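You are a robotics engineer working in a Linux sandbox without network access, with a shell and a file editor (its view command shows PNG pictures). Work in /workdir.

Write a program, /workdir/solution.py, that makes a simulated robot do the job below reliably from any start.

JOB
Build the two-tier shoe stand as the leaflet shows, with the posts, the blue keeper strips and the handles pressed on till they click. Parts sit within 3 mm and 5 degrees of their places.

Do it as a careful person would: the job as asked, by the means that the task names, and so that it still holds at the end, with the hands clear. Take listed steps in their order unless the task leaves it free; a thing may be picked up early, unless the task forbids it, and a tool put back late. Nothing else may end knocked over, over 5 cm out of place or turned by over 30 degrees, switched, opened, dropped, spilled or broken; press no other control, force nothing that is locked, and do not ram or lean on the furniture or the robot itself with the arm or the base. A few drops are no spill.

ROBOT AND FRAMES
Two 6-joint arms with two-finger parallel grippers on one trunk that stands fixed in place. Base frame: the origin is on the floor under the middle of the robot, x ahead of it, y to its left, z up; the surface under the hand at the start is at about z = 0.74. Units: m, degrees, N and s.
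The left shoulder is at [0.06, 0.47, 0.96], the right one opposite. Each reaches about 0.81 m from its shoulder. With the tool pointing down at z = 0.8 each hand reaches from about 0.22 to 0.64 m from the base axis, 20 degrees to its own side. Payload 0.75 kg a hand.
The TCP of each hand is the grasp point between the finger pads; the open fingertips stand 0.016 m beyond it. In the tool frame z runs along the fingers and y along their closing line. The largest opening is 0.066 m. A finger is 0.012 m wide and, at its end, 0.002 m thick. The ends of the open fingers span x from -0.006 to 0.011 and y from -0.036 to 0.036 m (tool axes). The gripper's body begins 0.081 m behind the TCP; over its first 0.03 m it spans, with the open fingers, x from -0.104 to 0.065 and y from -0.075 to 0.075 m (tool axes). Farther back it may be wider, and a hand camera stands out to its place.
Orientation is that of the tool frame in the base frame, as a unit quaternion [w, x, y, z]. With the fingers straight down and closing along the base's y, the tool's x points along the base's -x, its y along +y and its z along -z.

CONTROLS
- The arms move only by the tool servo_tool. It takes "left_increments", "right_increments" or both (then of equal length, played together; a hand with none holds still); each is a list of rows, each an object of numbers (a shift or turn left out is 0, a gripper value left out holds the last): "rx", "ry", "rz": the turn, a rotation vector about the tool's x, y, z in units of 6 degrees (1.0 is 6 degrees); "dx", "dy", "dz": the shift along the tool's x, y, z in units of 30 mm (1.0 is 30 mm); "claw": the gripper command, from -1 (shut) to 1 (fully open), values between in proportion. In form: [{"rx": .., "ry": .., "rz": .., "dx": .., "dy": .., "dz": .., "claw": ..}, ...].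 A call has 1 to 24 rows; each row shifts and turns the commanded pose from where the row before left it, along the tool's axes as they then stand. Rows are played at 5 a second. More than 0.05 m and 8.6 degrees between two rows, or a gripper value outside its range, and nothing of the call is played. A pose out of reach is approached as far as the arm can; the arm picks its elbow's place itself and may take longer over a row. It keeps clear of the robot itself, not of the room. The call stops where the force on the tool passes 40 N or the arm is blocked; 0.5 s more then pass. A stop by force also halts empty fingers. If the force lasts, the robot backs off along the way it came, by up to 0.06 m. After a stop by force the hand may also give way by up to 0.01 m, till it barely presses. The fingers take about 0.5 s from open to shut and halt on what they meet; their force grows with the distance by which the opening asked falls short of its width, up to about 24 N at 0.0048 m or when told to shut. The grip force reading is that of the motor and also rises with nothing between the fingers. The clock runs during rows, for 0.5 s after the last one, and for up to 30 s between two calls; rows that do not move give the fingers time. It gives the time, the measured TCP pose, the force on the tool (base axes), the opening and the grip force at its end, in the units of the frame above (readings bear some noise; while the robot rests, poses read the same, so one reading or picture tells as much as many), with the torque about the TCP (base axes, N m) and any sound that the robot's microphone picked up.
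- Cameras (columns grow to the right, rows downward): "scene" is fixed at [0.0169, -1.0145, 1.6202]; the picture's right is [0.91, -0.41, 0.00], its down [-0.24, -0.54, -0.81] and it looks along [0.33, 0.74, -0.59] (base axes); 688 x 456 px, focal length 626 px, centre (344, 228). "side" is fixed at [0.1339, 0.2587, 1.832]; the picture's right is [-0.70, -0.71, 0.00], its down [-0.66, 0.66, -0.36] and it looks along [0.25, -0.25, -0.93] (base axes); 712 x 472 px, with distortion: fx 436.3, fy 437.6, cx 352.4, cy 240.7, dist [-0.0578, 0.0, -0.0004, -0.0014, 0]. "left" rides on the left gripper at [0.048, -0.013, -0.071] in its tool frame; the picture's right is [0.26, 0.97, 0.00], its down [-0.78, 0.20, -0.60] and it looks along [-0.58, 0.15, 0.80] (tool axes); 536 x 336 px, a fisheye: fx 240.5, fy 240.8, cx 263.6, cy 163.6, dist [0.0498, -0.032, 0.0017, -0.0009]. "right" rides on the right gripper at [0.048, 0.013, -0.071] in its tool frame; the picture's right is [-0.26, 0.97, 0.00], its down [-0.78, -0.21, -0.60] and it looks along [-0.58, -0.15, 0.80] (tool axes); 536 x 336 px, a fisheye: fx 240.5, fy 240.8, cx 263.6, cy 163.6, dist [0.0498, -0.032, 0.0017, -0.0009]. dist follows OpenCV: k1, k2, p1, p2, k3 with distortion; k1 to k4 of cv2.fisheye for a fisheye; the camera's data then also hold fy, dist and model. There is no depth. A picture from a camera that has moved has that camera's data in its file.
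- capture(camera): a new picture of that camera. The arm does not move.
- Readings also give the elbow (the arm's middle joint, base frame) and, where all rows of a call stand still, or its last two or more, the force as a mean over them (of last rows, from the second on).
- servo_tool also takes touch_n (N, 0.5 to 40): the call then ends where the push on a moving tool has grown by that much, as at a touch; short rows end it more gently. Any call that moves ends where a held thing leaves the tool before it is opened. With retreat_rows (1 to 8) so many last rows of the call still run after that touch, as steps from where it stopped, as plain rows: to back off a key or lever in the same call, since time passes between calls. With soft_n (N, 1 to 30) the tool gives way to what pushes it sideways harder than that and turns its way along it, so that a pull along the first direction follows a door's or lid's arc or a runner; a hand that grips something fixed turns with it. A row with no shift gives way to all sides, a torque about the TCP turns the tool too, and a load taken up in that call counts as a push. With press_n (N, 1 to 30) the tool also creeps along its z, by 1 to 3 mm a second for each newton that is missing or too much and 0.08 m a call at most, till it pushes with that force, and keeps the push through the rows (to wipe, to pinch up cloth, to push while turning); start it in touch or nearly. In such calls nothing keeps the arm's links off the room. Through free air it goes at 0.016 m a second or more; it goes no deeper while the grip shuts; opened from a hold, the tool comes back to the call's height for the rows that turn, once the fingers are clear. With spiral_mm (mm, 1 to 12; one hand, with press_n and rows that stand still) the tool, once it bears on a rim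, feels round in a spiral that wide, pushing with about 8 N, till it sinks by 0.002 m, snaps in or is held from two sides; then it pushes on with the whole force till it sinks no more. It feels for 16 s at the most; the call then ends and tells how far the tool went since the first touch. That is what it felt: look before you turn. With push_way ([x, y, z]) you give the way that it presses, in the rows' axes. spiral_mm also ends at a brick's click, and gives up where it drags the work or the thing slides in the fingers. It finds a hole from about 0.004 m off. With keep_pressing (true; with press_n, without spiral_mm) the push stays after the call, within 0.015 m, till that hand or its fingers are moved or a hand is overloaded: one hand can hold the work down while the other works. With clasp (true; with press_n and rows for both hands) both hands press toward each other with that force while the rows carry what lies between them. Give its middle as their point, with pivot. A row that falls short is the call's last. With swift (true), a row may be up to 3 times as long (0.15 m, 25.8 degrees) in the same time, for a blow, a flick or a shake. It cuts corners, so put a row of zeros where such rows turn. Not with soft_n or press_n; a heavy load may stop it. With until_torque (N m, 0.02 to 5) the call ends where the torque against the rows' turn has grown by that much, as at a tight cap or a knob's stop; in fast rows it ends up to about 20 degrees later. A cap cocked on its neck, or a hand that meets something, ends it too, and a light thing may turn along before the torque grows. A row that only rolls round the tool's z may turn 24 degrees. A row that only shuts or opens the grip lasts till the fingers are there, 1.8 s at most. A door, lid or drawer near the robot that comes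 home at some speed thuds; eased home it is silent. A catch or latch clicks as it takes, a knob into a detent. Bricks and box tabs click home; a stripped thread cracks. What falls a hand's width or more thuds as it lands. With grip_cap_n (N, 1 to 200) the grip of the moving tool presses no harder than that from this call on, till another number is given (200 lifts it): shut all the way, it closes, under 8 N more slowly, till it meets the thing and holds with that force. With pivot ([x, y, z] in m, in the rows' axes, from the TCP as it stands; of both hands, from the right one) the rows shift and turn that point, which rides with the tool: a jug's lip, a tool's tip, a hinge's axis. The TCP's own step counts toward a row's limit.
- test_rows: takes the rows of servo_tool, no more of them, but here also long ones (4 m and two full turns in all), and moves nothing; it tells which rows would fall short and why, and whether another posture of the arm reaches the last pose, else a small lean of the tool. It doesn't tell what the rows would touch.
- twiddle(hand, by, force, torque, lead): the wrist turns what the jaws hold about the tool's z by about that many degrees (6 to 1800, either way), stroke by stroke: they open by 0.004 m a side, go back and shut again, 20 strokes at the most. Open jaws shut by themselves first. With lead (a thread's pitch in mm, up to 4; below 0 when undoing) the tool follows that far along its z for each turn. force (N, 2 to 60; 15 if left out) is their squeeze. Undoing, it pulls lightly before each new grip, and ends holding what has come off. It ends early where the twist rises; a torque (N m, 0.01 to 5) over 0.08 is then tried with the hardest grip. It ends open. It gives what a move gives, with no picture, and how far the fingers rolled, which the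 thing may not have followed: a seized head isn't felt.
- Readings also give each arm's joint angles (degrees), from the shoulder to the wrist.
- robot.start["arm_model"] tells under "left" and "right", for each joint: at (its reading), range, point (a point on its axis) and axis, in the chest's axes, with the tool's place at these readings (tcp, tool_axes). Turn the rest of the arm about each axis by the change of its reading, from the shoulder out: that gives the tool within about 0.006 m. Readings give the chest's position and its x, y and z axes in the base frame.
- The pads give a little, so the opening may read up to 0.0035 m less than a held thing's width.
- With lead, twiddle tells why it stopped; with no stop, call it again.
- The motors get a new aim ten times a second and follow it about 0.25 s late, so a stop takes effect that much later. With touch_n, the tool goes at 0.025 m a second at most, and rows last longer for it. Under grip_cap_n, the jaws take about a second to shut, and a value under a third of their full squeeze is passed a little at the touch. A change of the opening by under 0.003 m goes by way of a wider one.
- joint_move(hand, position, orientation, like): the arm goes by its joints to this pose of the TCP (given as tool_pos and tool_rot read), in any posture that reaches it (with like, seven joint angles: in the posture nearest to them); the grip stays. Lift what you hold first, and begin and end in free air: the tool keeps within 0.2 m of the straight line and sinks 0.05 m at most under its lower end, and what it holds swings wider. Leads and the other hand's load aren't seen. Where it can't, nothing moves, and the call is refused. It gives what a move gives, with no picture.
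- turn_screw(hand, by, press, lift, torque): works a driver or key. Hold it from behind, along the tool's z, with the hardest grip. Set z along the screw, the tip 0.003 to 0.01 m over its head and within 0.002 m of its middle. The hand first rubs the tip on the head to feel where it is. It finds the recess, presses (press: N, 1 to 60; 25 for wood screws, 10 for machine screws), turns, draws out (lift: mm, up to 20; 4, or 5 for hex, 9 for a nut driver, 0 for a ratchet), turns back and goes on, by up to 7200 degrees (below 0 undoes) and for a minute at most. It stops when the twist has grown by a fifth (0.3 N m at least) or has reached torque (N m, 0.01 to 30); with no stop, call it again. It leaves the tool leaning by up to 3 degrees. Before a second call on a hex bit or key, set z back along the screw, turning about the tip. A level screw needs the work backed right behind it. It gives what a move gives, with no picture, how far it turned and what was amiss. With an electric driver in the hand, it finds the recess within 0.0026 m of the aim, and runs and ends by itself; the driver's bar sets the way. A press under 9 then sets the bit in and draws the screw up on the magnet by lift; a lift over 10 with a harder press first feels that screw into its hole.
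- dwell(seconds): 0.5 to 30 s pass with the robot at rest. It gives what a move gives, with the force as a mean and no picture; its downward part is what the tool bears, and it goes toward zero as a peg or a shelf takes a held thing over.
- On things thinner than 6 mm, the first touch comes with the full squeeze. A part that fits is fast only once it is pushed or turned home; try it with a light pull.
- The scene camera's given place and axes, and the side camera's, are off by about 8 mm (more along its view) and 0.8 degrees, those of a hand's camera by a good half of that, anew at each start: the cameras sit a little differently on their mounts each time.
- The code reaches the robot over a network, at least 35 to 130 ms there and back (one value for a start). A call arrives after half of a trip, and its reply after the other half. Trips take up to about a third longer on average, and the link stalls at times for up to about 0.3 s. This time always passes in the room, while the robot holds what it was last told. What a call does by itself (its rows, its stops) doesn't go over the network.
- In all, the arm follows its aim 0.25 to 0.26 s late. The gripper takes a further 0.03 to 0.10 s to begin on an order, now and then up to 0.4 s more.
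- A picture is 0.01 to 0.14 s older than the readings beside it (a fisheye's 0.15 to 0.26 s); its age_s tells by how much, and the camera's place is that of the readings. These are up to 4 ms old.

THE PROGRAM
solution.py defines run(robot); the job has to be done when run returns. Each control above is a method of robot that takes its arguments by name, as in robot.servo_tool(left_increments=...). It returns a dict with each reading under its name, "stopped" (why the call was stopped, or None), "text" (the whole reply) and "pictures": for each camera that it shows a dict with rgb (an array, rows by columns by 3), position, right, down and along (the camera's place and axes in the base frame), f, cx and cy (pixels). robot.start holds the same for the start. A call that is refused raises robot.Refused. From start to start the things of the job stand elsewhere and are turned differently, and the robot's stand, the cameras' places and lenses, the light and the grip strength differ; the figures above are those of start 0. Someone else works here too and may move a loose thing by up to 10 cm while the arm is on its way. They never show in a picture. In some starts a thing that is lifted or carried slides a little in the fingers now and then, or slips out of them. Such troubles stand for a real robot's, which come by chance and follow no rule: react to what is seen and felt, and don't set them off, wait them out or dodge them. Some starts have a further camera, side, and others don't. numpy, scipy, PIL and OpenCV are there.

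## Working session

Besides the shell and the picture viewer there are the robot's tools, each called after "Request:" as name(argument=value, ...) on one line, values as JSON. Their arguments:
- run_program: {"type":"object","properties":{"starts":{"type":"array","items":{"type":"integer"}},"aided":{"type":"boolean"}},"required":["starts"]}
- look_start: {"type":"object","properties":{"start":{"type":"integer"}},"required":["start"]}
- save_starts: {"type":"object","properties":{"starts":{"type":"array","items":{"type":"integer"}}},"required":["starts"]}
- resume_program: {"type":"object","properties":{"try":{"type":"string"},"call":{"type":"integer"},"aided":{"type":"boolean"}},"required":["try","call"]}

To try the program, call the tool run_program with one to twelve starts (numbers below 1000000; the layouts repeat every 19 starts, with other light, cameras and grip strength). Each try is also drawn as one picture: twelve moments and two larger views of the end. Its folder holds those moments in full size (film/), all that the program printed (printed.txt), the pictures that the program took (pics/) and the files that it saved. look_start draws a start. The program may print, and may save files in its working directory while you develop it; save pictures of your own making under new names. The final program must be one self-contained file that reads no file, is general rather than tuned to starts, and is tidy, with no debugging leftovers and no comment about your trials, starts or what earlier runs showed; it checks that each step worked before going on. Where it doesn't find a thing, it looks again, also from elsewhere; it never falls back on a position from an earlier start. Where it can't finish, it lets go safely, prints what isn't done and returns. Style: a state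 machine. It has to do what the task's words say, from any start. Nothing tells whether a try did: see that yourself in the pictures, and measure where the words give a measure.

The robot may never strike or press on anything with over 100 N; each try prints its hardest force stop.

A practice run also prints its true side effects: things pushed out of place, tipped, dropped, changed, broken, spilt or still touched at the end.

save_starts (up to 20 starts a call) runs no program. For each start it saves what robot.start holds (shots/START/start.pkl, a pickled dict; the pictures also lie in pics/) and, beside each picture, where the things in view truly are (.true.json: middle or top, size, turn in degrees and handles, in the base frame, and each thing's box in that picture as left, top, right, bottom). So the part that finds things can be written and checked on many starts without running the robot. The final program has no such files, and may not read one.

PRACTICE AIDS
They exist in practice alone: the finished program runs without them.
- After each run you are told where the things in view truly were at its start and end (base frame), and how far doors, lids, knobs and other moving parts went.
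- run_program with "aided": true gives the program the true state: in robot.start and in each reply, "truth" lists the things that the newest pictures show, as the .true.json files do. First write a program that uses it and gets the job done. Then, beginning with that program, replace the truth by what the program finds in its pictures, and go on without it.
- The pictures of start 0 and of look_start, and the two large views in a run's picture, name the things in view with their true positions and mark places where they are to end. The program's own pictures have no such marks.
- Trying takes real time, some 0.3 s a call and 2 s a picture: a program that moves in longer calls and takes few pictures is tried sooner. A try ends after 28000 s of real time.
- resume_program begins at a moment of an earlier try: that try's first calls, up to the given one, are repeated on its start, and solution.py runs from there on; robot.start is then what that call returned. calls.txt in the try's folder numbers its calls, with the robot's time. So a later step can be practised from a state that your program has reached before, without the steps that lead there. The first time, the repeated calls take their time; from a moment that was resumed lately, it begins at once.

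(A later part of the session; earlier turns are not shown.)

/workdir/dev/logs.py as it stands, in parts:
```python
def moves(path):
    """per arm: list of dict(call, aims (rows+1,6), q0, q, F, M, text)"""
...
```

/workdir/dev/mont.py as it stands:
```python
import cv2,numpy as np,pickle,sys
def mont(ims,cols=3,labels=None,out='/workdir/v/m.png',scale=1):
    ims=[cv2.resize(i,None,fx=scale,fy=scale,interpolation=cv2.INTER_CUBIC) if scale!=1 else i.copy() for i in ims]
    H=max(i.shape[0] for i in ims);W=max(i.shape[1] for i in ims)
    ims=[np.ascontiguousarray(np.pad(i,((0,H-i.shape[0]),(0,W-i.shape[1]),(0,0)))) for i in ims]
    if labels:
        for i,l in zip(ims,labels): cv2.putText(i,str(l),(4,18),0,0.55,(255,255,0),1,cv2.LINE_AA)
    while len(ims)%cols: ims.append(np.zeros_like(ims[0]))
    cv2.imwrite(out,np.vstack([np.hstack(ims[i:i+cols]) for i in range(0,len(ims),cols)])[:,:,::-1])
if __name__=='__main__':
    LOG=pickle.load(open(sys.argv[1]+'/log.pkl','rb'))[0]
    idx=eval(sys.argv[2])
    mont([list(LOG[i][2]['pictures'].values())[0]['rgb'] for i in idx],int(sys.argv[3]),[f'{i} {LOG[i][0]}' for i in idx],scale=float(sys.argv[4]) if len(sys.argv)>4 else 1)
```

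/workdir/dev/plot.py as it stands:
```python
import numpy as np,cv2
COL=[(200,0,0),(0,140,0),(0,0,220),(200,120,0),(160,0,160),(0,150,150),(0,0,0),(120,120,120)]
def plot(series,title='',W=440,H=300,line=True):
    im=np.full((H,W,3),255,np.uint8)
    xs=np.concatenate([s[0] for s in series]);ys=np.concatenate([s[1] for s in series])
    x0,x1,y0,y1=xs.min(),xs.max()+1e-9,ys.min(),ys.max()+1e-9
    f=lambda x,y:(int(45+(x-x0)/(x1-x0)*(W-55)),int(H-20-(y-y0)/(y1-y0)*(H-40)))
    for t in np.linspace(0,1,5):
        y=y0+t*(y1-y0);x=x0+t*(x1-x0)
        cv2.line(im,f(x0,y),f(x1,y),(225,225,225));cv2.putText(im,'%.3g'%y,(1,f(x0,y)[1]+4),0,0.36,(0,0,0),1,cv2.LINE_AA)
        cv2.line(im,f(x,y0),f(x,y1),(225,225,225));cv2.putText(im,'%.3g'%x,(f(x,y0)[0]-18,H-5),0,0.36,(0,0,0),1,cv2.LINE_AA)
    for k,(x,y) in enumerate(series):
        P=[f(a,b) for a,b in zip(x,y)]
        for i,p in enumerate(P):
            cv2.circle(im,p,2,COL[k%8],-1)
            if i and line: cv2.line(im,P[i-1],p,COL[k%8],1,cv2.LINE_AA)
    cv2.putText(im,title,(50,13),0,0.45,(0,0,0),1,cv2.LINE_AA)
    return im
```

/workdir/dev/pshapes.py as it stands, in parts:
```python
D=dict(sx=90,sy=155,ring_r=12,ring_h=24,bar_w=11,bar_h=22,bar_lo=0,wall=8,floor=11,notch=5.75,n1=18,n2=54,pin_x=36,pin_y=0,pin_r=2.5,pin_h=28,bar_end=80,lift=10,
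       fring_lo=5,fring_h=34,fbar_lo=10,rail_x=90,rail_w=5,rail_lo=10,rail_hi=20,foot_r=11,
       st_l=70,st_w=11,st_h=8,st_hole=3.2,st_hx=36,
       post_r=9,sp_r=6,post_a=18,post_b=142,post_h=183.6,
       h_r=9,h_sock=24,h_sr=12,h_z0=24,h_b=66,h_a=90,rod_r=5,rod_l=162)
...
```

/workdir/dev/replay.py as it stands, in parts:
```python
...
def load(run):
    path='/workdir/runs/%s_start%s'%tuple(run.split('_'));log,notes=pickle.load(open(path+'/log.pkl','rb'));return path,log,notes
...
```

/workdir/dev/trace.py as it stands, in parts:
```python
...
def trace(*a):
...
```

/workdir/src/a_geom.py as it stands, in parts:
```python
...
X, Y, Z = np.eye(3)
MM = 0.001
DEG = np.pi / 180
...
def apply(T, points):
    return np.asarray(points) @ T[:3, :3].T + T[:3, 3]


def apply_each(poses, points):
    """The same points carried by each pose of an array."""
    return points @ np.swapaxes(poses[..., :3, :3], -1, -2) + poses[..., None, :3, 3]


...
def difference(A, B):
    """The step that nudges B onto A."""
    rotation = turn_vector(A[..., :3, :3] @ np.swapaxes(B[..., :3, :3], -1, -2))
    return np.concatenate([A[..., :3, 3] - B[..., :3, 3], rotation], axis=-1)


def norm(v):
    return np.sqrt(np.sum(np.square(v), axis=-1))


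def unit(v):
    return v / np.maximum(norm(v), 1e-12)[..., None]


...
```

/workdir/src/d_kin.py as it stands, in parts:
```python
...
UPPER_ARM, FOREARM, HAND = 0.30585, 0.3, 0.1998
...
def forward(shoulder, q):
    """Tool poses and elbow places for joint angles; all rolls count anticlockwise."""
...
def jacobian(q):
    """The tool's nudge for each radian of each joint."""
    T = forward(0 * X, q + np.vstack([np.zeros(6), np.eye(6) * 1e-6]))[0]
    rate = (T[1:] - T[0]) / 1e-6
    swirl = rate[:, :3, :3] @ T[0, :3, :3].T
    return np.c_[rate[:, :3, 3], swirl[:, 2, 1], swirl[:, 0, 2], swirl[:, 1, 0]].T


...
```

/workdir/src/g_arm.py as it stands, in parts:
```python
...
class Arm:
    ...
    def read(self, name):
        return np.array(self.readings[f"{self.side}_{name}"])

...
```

View /workdir/runs/010_start75/film.png

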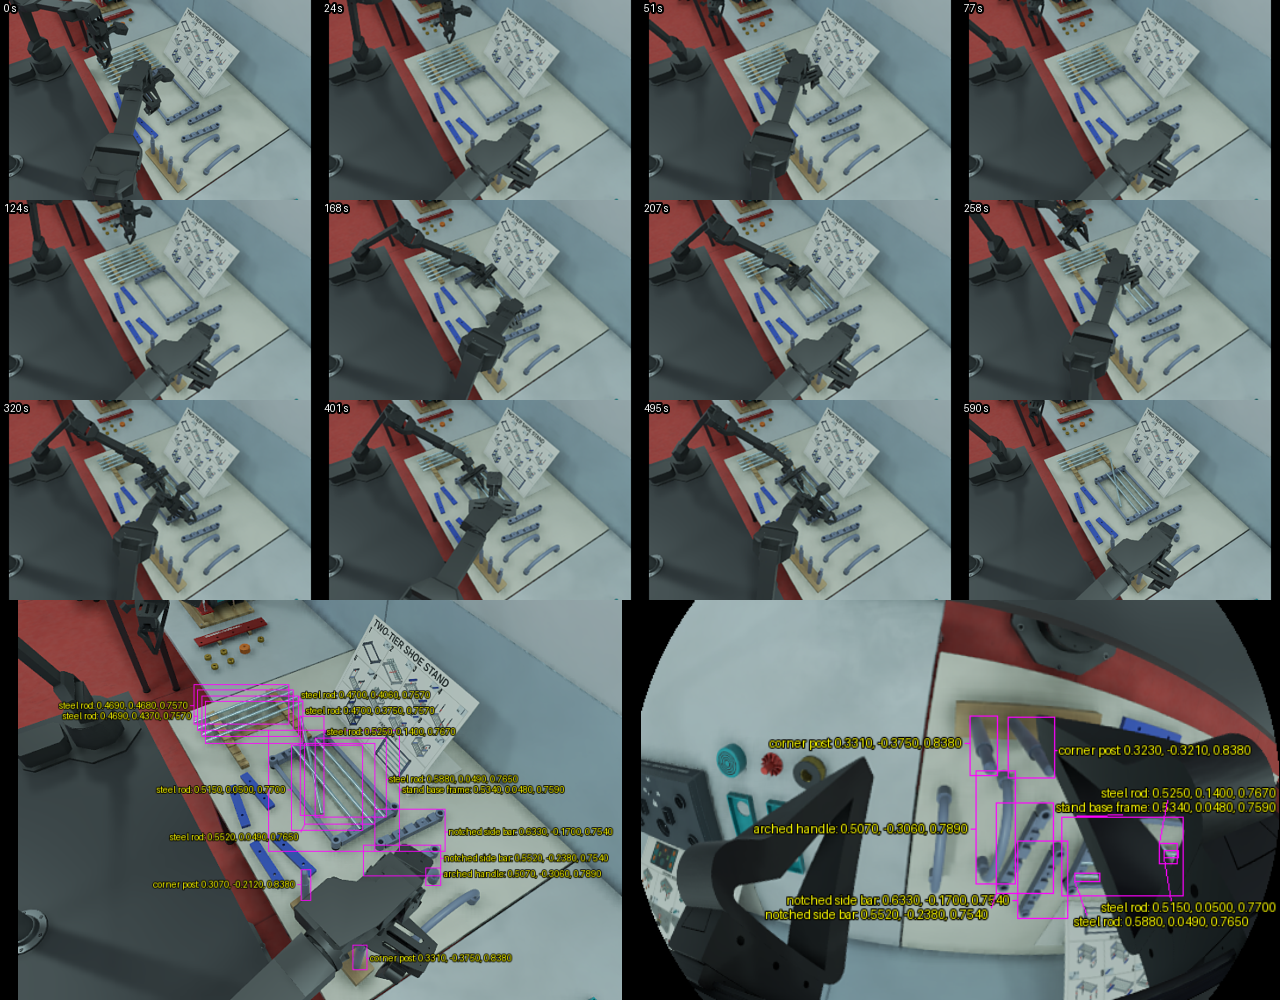

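```bash
cd /workdir; export OMP_NUM_THREADS=1 OPENBLAS_NUM_THREADS=1; cat > /tmp/l6.py <<'E'
exec(open('/workdir/dev/env.py').read());D=pickle.load(open('/tmp/moves.pkl','rb'))
R=[];L={}
for k,M in D.items():
    n=s2=calls=0
    for i,m in enumerate(M):
        lag=(m['q']-m['aims'][-1])/DEG;tau=jacobian(m['q']).T@np.r_[m['F'],m['M']]
        if m['name']=='joint_move' or m['odd']:
            n=s2=calls=0
            if not m['odd'] and abs(lag).max()<4: L.setdefault(k,[]).append(np.r_[m['q'],lag,tau,(m['q']-m['q0'])/DEG])
            continue
        P=forward(0*X,m['aims'])[0][:,:3,3];d=norm(np.diff(P,axis=0))/MM;n+=len(d);s2+=(d**2).sum();calls+=1
        w=m['aims'][-1,0]-m['aims'][-2,0]
        if abs(w)>0.05*DEG and abs(m['q']-m['q0'])[0]>.7*DEG and m['state'] not in('press','insert') and abs(lag).max()<4: R.append((n,np.sqrt(s2),calls,(lag[0]+.13*np.sign(w))*DEG*norm(P[-1,:2])/MM))
R=np.array(R)
for a,b in ((0,6),(6,10),(10,15),(15,22),(22,35),(35,60),(60,300)):
    print(a,b,[(int(k.sum()),round(float(R[k,3].std()),2)) if k.sum()>5 else None for c,d in((0,30),(30,60),(60,100),(100,400)) for k in [(R[:,0]>a)&(R[:,0]<=b)&(R[:,1]>c)&(R[:,1]<=d)]])
ims=[];sts=sorted({k[0] for k in L});A={s:np.array(L[s,'left']+L[s,'right']) for s in sts}
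def lev(q,j):
    T,e=forward(0*X,q);w=apply_each(T,-HAND*Z[None])[:,0];h=unit(w*(1,1,0));e,w,t=[(x*h).sum(1) for x in(e,w,T[:,:3,3])]
    return (.3*e+.45*w+.25*t) if j==1 else (.6*w+.4*t-e) if j==2 else t-w
for j in (1,2,4): ims.append(plot([(lev(A[s][:,:6],j),A[s][:,6+j]) for s in sts],f'lag j{j+1}',W=520,H=330,line=False))
for j in (1,2,4): ims.append(plot([(A[s][:,12+j],A[s][:,6+j]) for s in sts],f'lag vs tau j{j+1}',W=520,H=330,line=False))
cv2.imwrite('v/m.png',np.vstack([np.hstack(ims[:3]),np.hstack(ims[3:])]));pickle.dump(L,open('/tmp/L.pkl','wb'))
E
python3 /tmp/l6.py
```

```text
0 6 [None, None, None, None]
6 10 [None, (23, 0.78), (24, 1.06), None]
10 15 [(20, 0.71), (115, 0.76), (59, 1.09), None]
15 22 [(16, 0.59), (81, 0.72), (72, 0.92), (33, 1.38)]
22 35 [(17, 0.79), (65, 0.82), (56, 0.95), (63, 1.05)]
35 60 [None, (44, 1.21), (93, 0.95), (94, 1.16)]
60 300 [None, None, (35, 1.31), (31, 0.98)]
```

View /workdir/v/m.png

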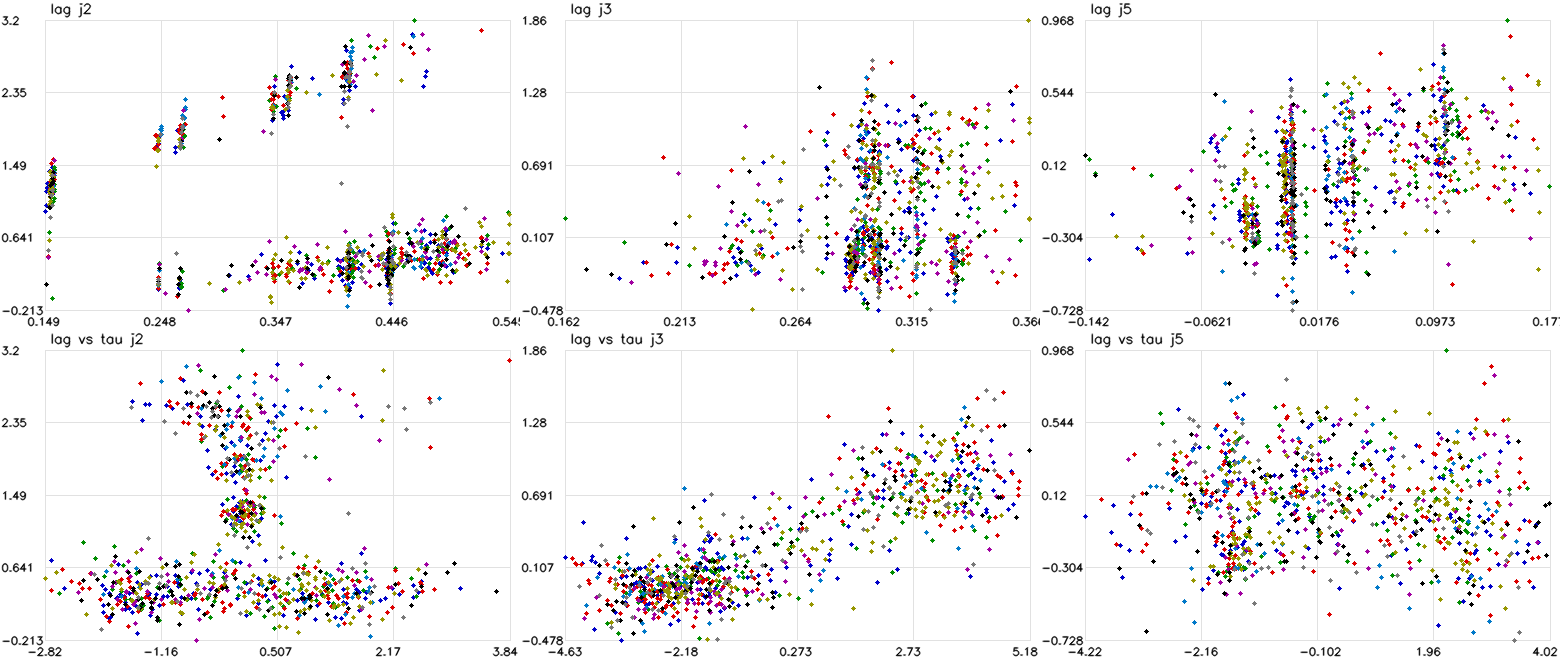

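```bash
cd /workdir; export OMP_NUM_THREADS=1 OPENBLAS_NUM_THREADS=1; cat > /tmp/l7.py <<'E'
exec(open('/workdir/dev/env.py').read());D=pickle.load(open('/tmp/moves.pkl','rb'))
S=[]
for k,M in D.items():
    seg=0
    for i,m in enumerate(M):
        if m['name']=='joint_move': seg+=1;continue
        lag=(m['q']-m['aims'][-1])/DEG
        if m['odd'] or m['state'] in('press',) or len(m['aims'])<7 or abs(lag).max()>3.6 or abs(lag[[0,3,5]]).max()>1.5: continue
        S.append((m['aims'][-5:],lag,m['state'],k,seg,len(m['aims']),m['q']-m['q0']))
A=np.array([s[0] for s in S]);LAG=np.array([s[1] for s in S]);ST=np.array([s[2] for s in S]);N=np.array([s[5] for s in S]);DQ=np.array([s[6] for s in S])
def jac(q):
    T=forward(0*X,q[:,None]+np.vstack([np.zeros(6),np.eye(6)*1e-6]))[0];r=(T[:,1:]-T[:,:1])/1e-6;s=r[...,:3,:3]@np.swapaxes(T[:,:1,:3,:3],-1,-2)
    return np.swapaxes(np.concatenate([r[...,:3,3],np.stack([s[...,2,1],s[...,0,2],s[...,1,0]],-1)],-1),1,2)
TT=forward(0*X,A)[0]
def ik(lam,w,tp,tr,sub=1):
    q=A[:,0].copy();W=np.repeat([1,w],3)
    for k in range(1,5):
      for f in np.arange(1,sub+1)/sub:
        T=TT[:,k] if f==1 else forward(0*X,A[:,k-1]*(1-f)+A[:,k]*f)[0]
        for it in range(12):
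            e=difference(T,forward(0*X,q)[0]);go=(norm(e[:,:3])>tp)|(norm(e[:,3:])>tr)
            if not go.any(): break
            J=jac(q[go])*W[:,None];q[go]+=(np.swapaxes(J,1,2)@np.linalg.solve(J@np.swapaxes(J,1,2)+lam**2*np.eye(6),(e[go]*W)[...,None]))[...,0]
    return (q-A[:,-1])/DEG
V=(A[:,-1]-A[:,-3])/DEG
T,e=forward(0*X,A[:,-1]);w=apply_each(T,-HAND*Z[None])[:,0];h=unit(w*(1,1,0));e,w,t=[(x*h).sum(1) for x in(e,w,T[:,:3,3])];JZ=jac(A[:,-1])[:,2]
def score(P,show=False):
    out=[]
    for j in range(6):
        k=(abs(V[:,j])>.12)&(ST!='insert')&(DQ[:,j]*np.sign(V[:,j])>.8*DEG);s=np.sign(V[k,j]);y=(LAG-P)[k,j]
        B=np.c_[s*0+1,JZ[k,j],e[k],w[k]];B=np.c_[B,B*s[:,None],V[k,j]];c=np.linalg.lstsq(B,y,rcond=None)[0];out.append((y-B@c).std())
    return np.array(out)
if __name__=='__main__':
    print(len(A),'base',score(0*LAG));R=[]
    for lam,w_,tp,tr in itertools.product((.02,.05,.1),(.3,1),(.5e-3,1e-3,2e-3),(.005,.01,.02)):
        s=score(ik(lam,w_,tp,tr));R.append((round(float(np.log(s).mean()),3),lam,w_,tp,tr,np.round(s,3).tolist()))
    for r in sorted(R)[:8]: print(r)
E
timeout 550 python3 /tmp/l7.py
```

```text
1642 base [0.136 0.221 0.305 0.239 0.238 0.259]
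(-1.477, 0.02, 1, 0.0005, 0.005, [0.137, 0.22, 0.307, 0.243, 0.24, 0.263])
(-1.477, 0.02, 1, 0.0005, 0.01, [0.137, 0.22, 0.307, 0.243, 0.24, 0.263])
(-1.477, 0.02, 1, 0.0005, 0.02, [0.137, 0.22, 0.307, 0.243, 0.24, 0.263])
(-1.475, 0.05, 1, 0.0005, 0.005, [0.137, 0.221, 0.311, 0.24, 0.242, 0.262])
(-1.475, 0.05, 1, 0.0005, 0.01, [0.137, 0.221, 0.311, 0.24, 0.242, 0.262])
(-1.475, 0.05, 1, 0.0005, 0.02, [0.137, 0.221, 0.311, 0.24, 0.242, 0.262])
(-1.473, 0.02, 1, 0.001, 0.005, [0.136, 0.221, 0.308, 0.243, 0.242, 0.265])
(-1.472, 0.02, 1, 0.001, 0.01, [0.136, 0.22, 0.308, 0.246, 0.242, 0.265])
```

```bash
cd /workdir; export OMP_NUM_THREADS=1 OPENBLAS_NUM_THREADS=1; cat > /tmp/l8.py <<'E'
exec(open('/workdir/dev/env.py').read());D=pickle.load(open('/tmp/moves.pkl','rb'))
S=[]
for k,M in D.items():
    way=np.zeros(6)
    for i,m in enumerate(M):
        lag=(m['q']-m['aims'][-1])/DEG;a=m['aims'];dq=(m['q']-m['q0'])/DEG
        if m['name']!='joint_move':
            v=(a[-1]-a[max(-3,-len(a))])/DEG;way=np.where((abs(v)>.1)&(dq*np.sign(v)>.8),np.sign(v),0)
        bad=m['odd'] or m['state'] in('press',) or abs(lag).max()>3.6 or abs(lag[[0,3,5]]).max()>1.5 or (m['state']=='insert' and len(a)>5)
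        T,e=forward(0*X,m['q']);w=apply(T,-HAND*Z);P=forward(0*X,a)[0];d=difference(P[1:],P[:-1])
        S.append(dict(k=k,name=m['name'],state=m['state'],lag=lag,way=way*(not bad),B=np.array([1,norm(e[:2])*np.sign(e@w),norm(w[:2]),*jacobian(m['q'])[2]]),n=len(d),s=norm(norm(d[:,:3]))/MM,t=norm(norm(d[:,3:]))/DEG,dq=dq,r=norm(T[:2,3])))
W=np.array([s['way'] for s in S]);LAG=np.array([s['lag'] for s in S]);B=np.array([s['B'] for s in S]);RES=LAG*np.nan
for j in range(6):
    for sg in (1,-1):
        k=W[:,j]==sg;b=B[k][:,[0,1,2,3+j] if j in(1,2) else [0,3+j] if j in (3,4) else [0]];c=np.linalg.lstsq(b,LAG[k,j],rcond=None)[0];RES[k,j]=LAG[k,j]-b@c;print(j+1,sg,k.sum(),c,round(RES[k,j].std(),3))
JM=np.array([s['name']=='joint_move' for s in S]);i=np.where(JM)[0];i=i[i<len(S)-3];DQ=np.array([s['dq'] for s in S])
cc=lambda a,b:np.round([np.corrcoef(a[k,j],b[k,j])[0,1] for j in range(6) for k in [np.isfinite(a[:,j]+b[:,j])]],2)
print('before jm',np.nanstd(RES[i-1],0),'after jm',np.nanstd(RES[i],0),'corr',cc(RES[i-1],RES[i]),'dq',DQ[i].std(0))
nx=np.array([a+1 if S[a+1]['n']>3 else a+2 for a in i]);sm=np.array([S[a]['s']<45 for a in nx]);print('next',np.nanstd(RES[nx[sm]],0),'corr with jm',cc(RES[i[sm]],RES[nx[sm]]),'with before',cc(RES[i[sm]-1],RES[nx[sm]]))
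for st in sorted({s['k'] for s in S}):
    k=np.array([s['k']==st for s in S]);print(st,np.round(np.nanmean(RES[k],0),2),np.round(np.nanmean(RES[k]*W[k],0),2))
E
timeout 550 python3 /tmp/l8.py | sed 's/  */ /g'
```

```text
1 1 783 [-0.165] 0.113
1 -1 782 [0.142] 0.142
2 1 1284 [-0.267 0.958 -0.181 -0.789] 0.229
2 -1 1065 [ 0.141 1. 3.19 -1.448] 0.24
3 1 1291 [-0.191 0.563 -0.019 -0.147] 0.241
3 -1 1008 [-0.323 -2.15 3.526 0.264] 0.468
4 1 769 [-0.131 -2.334] 0.241
4 -1 687 [ 0.132 -1.943] 0.252
5 1 1096 [-0.264 -0.753] 0.29
5 -1 1303 [ 0.231 -1.203] 0.246
6 1 952 [-0.246] 0.263
6 -1 965 [0.229] 0.276
before jm [0.149 0.243 0.317 0.226 0.241 0.255] after jm [0.111 0.225 0.292 0.212 0.23 0.24 ] corr [0.71 0.73 0.69 0.8 0.81 0.78] dq [2.171 2.808 2.559 2.192 1.658 3.288]
next [0.084 0.189 0.302 0.262 0.252 0.232] corr with jm [0. 0.07 0.09 0.01 0.06 0.03] with before [ 0.03 0.04 -0.01 -0.01 0.05 0. ]
('57', 'left') [ 0.02 -0.01 -0.03 -0.04 0.04 0.02] [-0.02 -0.03 0.01 0.01 0.01 0.02]
('57', 'right') [ 0.01 -0.07 0.13 -0.05 -0.1 0.02] [ 0. 0.08 -0.1 -0.03 -0.07 -0.01]
('58', 'left') [ 0.02 0.05 -0.09 -0. 0.03 0.06] [-0.01 0.06 0.08 0.02 0.06 0.03]
('58', 'right') [-0.02 0.06 -0.06 0.02 0.05 -0.05] [ 0.03 -0.05 0.11 0. -0.03 0.05]
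('61', 'left') [ 0.01 0.03 -0.01 0.01 0.01 0.02] [ 0.01 -0.04 -0.06 -0.02 -0. -0.05]
('61', 'right') [ 0. 0.01 -0.02 0.05 0.03 -0.02] [ 0.01 -0.03 -0.02 0.06 0.04 -0.04]
('62', 'left') [ 0.05 0. -0.02 0.06 -0. 0.03] [ 0.01 -0. 0.12 0.02 0. 0.02]
('62', 'right') [-0.04 0.06 -0.05 0.06 0.03 -0.05] [ 0.02 -0.06 0.12 0.08 -0.01 0.03]
('69', 'left') [-0.01 0.02 -0.02 -0.05 0.03 0.08] [-0.01 0.07 0.06 -0.03 -0.05 0.01]
('69', 'right') [-0.01 0.02 -0.02 0.02 -0.05 -0.05] [-0.02 -0.06 -0.03 0.01 0.02 0.04]
('73', 'left') [-0.03 0. -0.03 -0.01 0.03 0.03] [-0.01 0.04 0.01 -0. 0.04 -0.05]
('73', 'right') [ 0.02 -0.01 -0.01 -0.03 0.02 -0.02] [-0.03 -0.03 0.04 -0.04 0.07 -0.02]
('74', 'left') [ 0. 0.03 -0.05 -0. 0. 0.03] [-0.03 -0.04 0.07 -0.04 0.05 0.04]
('74', 'right') [-0.02 -0.1 0.24 0.02 -0.2 -0.04] [ 0.03 -0.01 -0.31 -0.01 -0.19 -0.02]
('75', 'left') [-0.01 0. -0.05 0.01 0.05 -0.03] [ 0.02 0.02 0.14 -0.01 0.07 0.04]
('75', 'right') [-0.01 -0.09 0.01 0. 0.03 -0.03] [ 0.04 0.09 0.01 -0.06 -0.05 0.03]
```

```bash
cd /workdir; export OMP_NUM_THREADS=1 OPENBLAS_NUM_THREADS=1; cat > /tmp/l9.py <<'E'
import io,contextlib
with contextlib.redirect_stdout(io.StringIO()): exec(open('/tmp/l8.py').read().replace("S.append(dict(","S.append(dict(q=m['q'],a=a,call=m['call'],"))
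QQ=np.array([s['q'] for s in S]);keys=sorted({s['k'] for s in S});fr=np.arange(1,1500,.5);ims=[]
for j in range(6):
    P=0
    for key in keys:
        k=np.array([s['k']==key for s in S])&np.isfinite(RES[:,j])&~JM;r=RES[k,j]-RES[k,j].mean()
        P=P+abs(np.exp(1j*fr[:,None]*QQ[k,j])@r)**2/(r@r)
    print(j+1,fr[P.argmax()],P.max()/len(keys),np.median(P)/len(keys))
for c in (8,11,14,17):
    print(c,[np.round(s['lag'],2).tolist() for s in S if s['call']==c][:8])
print([ (s['call'],np.round(s['lag'],2).tolist()) for s in S if s['k']==('58','left') and s['name']!='joint_move' and s['call']>460 and abs(s['q']-[t for t in S if t['call']==14][0]['q']).max()<.08])
E
timeout 550 python3 /tmp/l9.py | sed 's/  */ /g'
```

```text
1 243.5 2.177755620723482 1.0813277422412964
2 146.0 2.5721077179993923 1.0710880189662992
3 3.0 3.432216899896688 1.0046249380343042
4 219.0 1.9912958003451793 1.0583491155111764
5 12.0 2.8291691763944997 1.099316647821007
6 176.5 2.734910708499435 1.0024300851426398
8 [[-0.06, 2.59, 0.08, -0.15, 0.14, -0.03], [-0.22, 2.59, -0.13, -0.01, 0.15, -0.49], [-0.08, 2.76, -0.1, 0.03, 0.14, -0.11], [-0.09, 2.63, 0.01, 0.18, 0.35, -0.31], [-0.29, 2.48, 0.18, 0.27, 0.04, -0.5], [-0.16, 2.52, -0.11, -0.02, 0.43, -0.32], [-0.22, 2.72, -0.07, 0.01, 0.28, -0.21], [-0.23, 2.74, -0.15, 0.13, 0.41, -0.3]]
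11 [[-0.14, 0.33, 0.67, -0.05, -0.09, 0.33], [-0.12, 0.37, 0.84, -0.0, -0.22, 0.34], [-0.12, 0.41, 0.66, -0.0, -0.04, 0.43], [-0.05, 0.22, 0.95, -0.02, -0.54, 0.52], [-0.2, 0.4, 0.65, -0.01, -0.21, 0.28], [-0.05, 0.48, 0.62, -0.05, -0.13, 0.46], [-0.16, 0.37, 0.66, -0.06, -0.12, 0.23], [-0.06, 0.51, 0.28, -0.02, 0.1, 0.43]]
14 [[-0.23, 2.72, -0.57, 0.14, 0.65, -0.31], [-0.15, 2.29, 0.01, 0.06, -0.04, -0.32], [-0.23, 2.62, -0.29, 0.04, 0.37, -0.31], [-0.2, 2.44, -0.1, 0.14, 0.36, -0.23], [-0.11, 2.61, -0.58, 0.02, 0.77, -0.14], [-0.1, 2.38, -0.37, -0.03, 0.48, -0.03], [0.07, 2.54, -0.12, -0.16, 0.22, 0.1], [-0.03, 2.58, -0.4, 0.02, 0.72, -0.32]]
17 [[-0.15, 2.44, -0.32, 0.06, 0.42, -0.22], [-0.29, 2.32, -0.44, 0.26, 0.4, -0.22], [-0.1, 2.29, 0.01, 0.01, 0.06, -0.39], [-0.17, 2.32, -0.26, 0.14, 0.26, -0.23], [-0.15, 2.2, -0.12, 0.15, 0.21, -0.32], [-0.08, 2.41, -0.51, -0.07, 0.42, -0.29], [-0.09, 2.37, -0.2, 0.03, 0.12, -0.26], [-0.43, 2.44, -0.14, 0.22, 0.08, -0.61]]
[]
```

```bash
cd /workdir; export OMP_NUM_THREADS=1 OPENBLAS_NUM_THREADS=1; cat > /tmp/l10.py <<'E'
exec(open('/workdir/dev/env.py').read());D=pickle.load(open('/tmp/moves.pkl','rb'))
G={'ease':[],'jm':[],'line':[],'lower':[]}
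for k,M in D.items():
    for i,m in enumerate(M):
        lag=(m['q']-m['aims'][-1])/DEG
        if m['odd'] or abs(lag).max()>3.6 or abs(lag[0])>.8 or m['state'] in ('press','release','hand_over'): continue
        J=jacobian(m['q']);n=len(m['aims'])-1
        kind='jm' if m['name']=='joint_move' else 'ease' if n==3 else 'lower' if m['state']=='insert' and n>5 else 'line'
        G[kind].append((lag[0],J[:3,0]@m['F'],(m['q']-m['q0'])[0]/DEG,(m['aims'][-1]-m['q0'])[0]/DEG))
ims=[]
for k,g in G.items():
    g=np.array(g);print(k,len(g),g.std(0));ims.append(plot([(g[:,0],np.clip(g[:,1],-2,2))],k+' tau1 vs lag1',W=390,H=300,line=False))
for k,g in G.items():
    g=np.array(g);g=g[abs(g[:,3])<.7];ims.append(plot([(g[:,3],g[:,2])],k+' dq vs aim-q0',W=390,H=300,line=False))
cv2.imwrite('v/m.png',np.vstack([np.hstack(ims[:4]),np.hstack(ims[4:])]))
E
timeout 550 python3 /tmp/l10.py | sed 's/  */ /g'
```

```text
ease 291 [0.06 0.406 0.607 0.63 ]
jm 847 [0.148 0.564 2.205 2.226]
line 1665 [ 0.186 0.612 17.559 17.66 ]
lower 243 [0.11 0.782 0.229 0.295]
```

View /workdir/v/m.png

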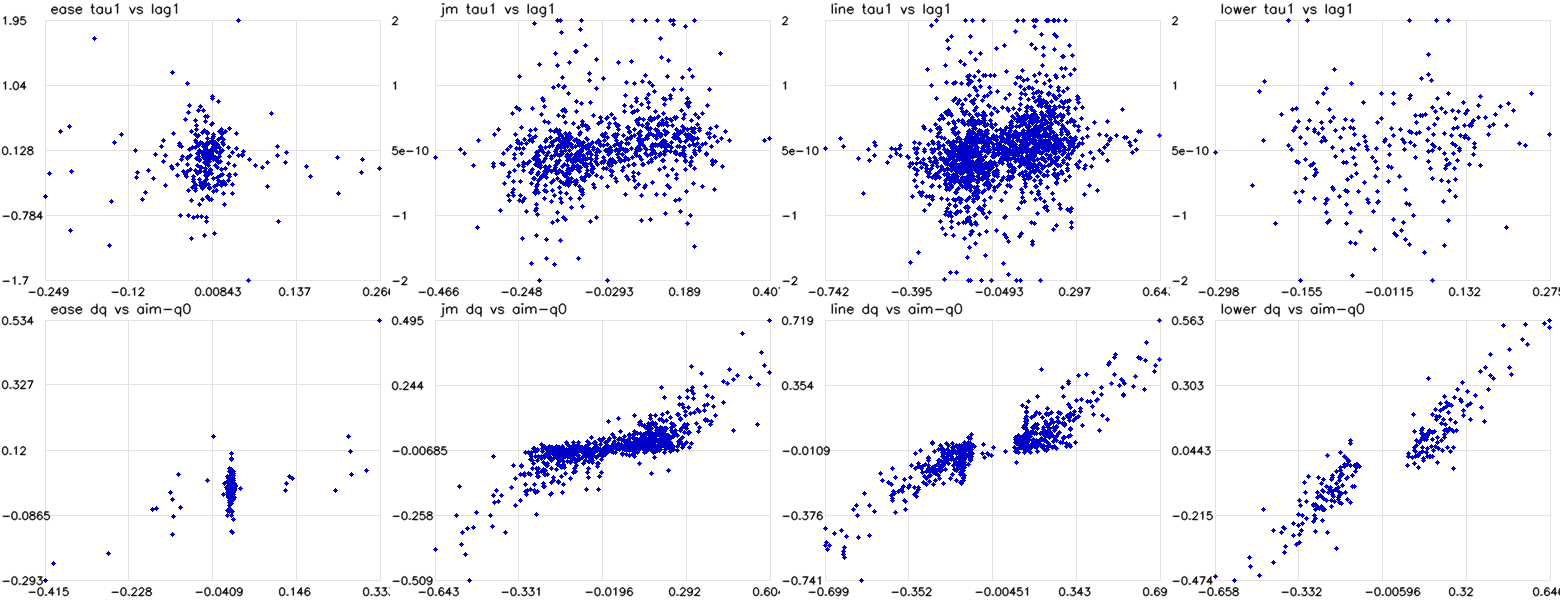

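```bash
cd /workdir; cat > dev/sum.py <<'E'
import sys,re,glob
# per-slot digest: L=lowered height, P=press newtons:height, *=snap, !=pop, ==final offset, R=recover
for p in sorted(glob.glob('/workdir/runs/%s*'%sys.argv[1].replace('_','_start')),key=lambda p:int(p.split('start')[1])):
    out=[];last=None;rel=False
    for l in open(p+'/trace.txt'):
        w=l.split()
        if len(w)<3: continue
        num=lambda s:[float(x) for x in re.findall(r'-?[\d.]+',s)]
        if w[2]=='SLOT' and w[3:]!=last: last=w[3:];out.append(' | '+''.join(x[0] for x in w[3:] if x not in('keeper','side')))
        elif w[2]=='lowered': out.append('L%.0f'%num(l.split('lowered')[1])[2])
        elif w[2]=='pressed': n=num(l.split('pressed')[1]);out.append('P%.0f:%.0f'%(n[0],n[3]))
        elif w[2]=='heard': out.append(''.join({'snap':'*','pop':'!'}.get(x,'('+x+')') for x in re.findall('[a-z]+',l.split('heard')[1])))
        elif w[2]=='STATE':
            rel=w[3]=='release'
            if w[3] in('recover','hand_over','set_aside'): out.append({'recover':'R@'+w[0],'hand_over':'H','set_aside':'A'}[w[3]])
        elif w[2]=='pegs' and rel:
            n=num(l.split('pegs')[1]);m=max(map(abs,n))
            if m>1.6: out.append('=%.1f'%m)
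    print(p.split('/')[-1],' '.join(out))
E
python3 dev/sum.py 010 | cut -c1-900
```

```text
010_start57  | lr1 L-0  | lr2 R@93 R@119 R@142 L1  | lr3 L2 P2:-1  | lr4 L-0  | lrs L1 * P5:-0  | lls L1 * P5:-0  | flp L7 * P5:0  | frp L5 * P5:0  | nlp L2 * P5:0  | nrp L11 L10 L11 L10 L10 L11 L11 R@397 L7 * P5:1  | lb H L34  | rb L30  | ur1 L-2  | ur2 L-1  | ur3 L-0  | ur4 L-0  | urs L7 L5 L7 L8 L6 L7 L8 R@651 L5 L5 L7 L8 L8 L6 L8 R@704 L7 L6 L8 L7 L8 L7 L8 R@757 L6 L7 L6 L7 L6 L7 L9 R@810 L13 L8 L6 L7 L6 L8 L8 R@863 L8 L6 L9 L6 L7 L9 L9
010_start58  | lr1 L1  | lr2 L-1  | lr3 L-0 =2.0  | lr4 L0  | lrs * L0  | lls L0 * P5:-1  | flp L5 *  | frp L4 * P5:0  | nlp L4 * P5:-2  | nrp L8 * P5:-0  | lb H L33  | rb L34 =1.7  | ur1 L-3  | ur2 L-1  | ur3 L-2  | ur4 R@455 R@473 R@490 R@507 R@524
010_start61  | lr1 L1  | lr2 L0  | lr3 L1  | lr4 L1  | lrs L1 P5:0 P10:-0 P16:-0 P24:-0 R@171 L1 P5:-0 * P10:-0  | lls L1 * P5:-0  | flp A L7 * P5:-0  | frp L5 * P5:0  | nlp L8 * P5:0  | nrp L7 * P5:0  | lb L33  | rb L30  | ur1 R@417 L4 L3 P2:3 P5:3 P9:3 R@477 L3 L3 P2:3 P5:3 P9:3 R@521 L5 L4 L4 L4 L4 L5 L4 R@581 L5 L4 L4 L4 L0  | ur2 R@637 L0  | ur3 L1  | ur4 R@701 L1  | urs L0 * P5:-1  | uls L1 * P5:-0  | lh H L9 * P5:-1  | rh L11 L12 L12 L16 L14 L12 L8 *
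010_start62  | lr1 L0  | lr2 R@88 L2 P2:2 P5:1  | lr3 L1  | lr4 R@162 R@188 R@214 R@243 R@269
010_start69  | lr1 L-1  | lr2 L-0  | lr3 L-0  | lr4 L1  | lrs * L0  | lls * L-0  | flp L7 * P5:1  | frp L7 *  | nlp L6 * P5:0  | nrp L9 * P5:0  | lb H L33  | rb L33  | ur1 L-2  | ur2 L-1  | ur3 L-1  | ur4 L-1  | urs * L-0  | uls * L0  | lh H L6 * P5:-0  | rh L8 * P5:1
010_start73  | lr1 R@69 L-0  | lr2 L1  | lr3 L6 L0  | lr4 L0  | lrs * L0  | lls L1 * P5:-0  | flp R@246 R@277 R@322 R@353 R@384 L5 *  | frp L6 *  | nlp L3 *  | nrp L6 *  | lb H L32  | rb L38 L36  | ur1 L1  | ur2 R@618 L-0  | ur3 R@678 L0  | ur4 L-1  | urs L0 * P5:-0  | uls L5 * L-1  | lh H L4 *  | rh L14 L11 L8 * P5:-1
010_start74  | lr1 L-1  | lr2 L0  | lr3 L0  | lr4 L0  | lrs L6 L1 * P5:-0  | lls L1 * P5:-1  | flp L5 *  | frp L5 *  | nlp L3 * P5:-1  | nrp L7 * P5:0  | lb H L35  | rb L41 L45 L40 L45 L41 L40 L45 R@394 L43 L44 L44 L45 L42 L45 L47 R@447 L42 L40 L42 L40 L41 L44 L44 R@500 L39 L43 L42 L39 L44 L44 L44 R@553 L39 L44 L41 L43 L42 L45 L41 R@606 L41 L44 L39 L40 L38 L43 L43
010_start75  | lr1 R@59 L-1  | lr2 L1  | lr3 R@133 L8 L8 L7 L6 L6 L5 L5 R@193 L6 L5 L5 L7 L5 L5 L5 R@244 L5 L4 L4 L7 L5 L5 L9 R@295 L10 L8 L7 L9 L8 L4 L7 R@346 L8 L8 L10 L9 L10 L6 L5
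```

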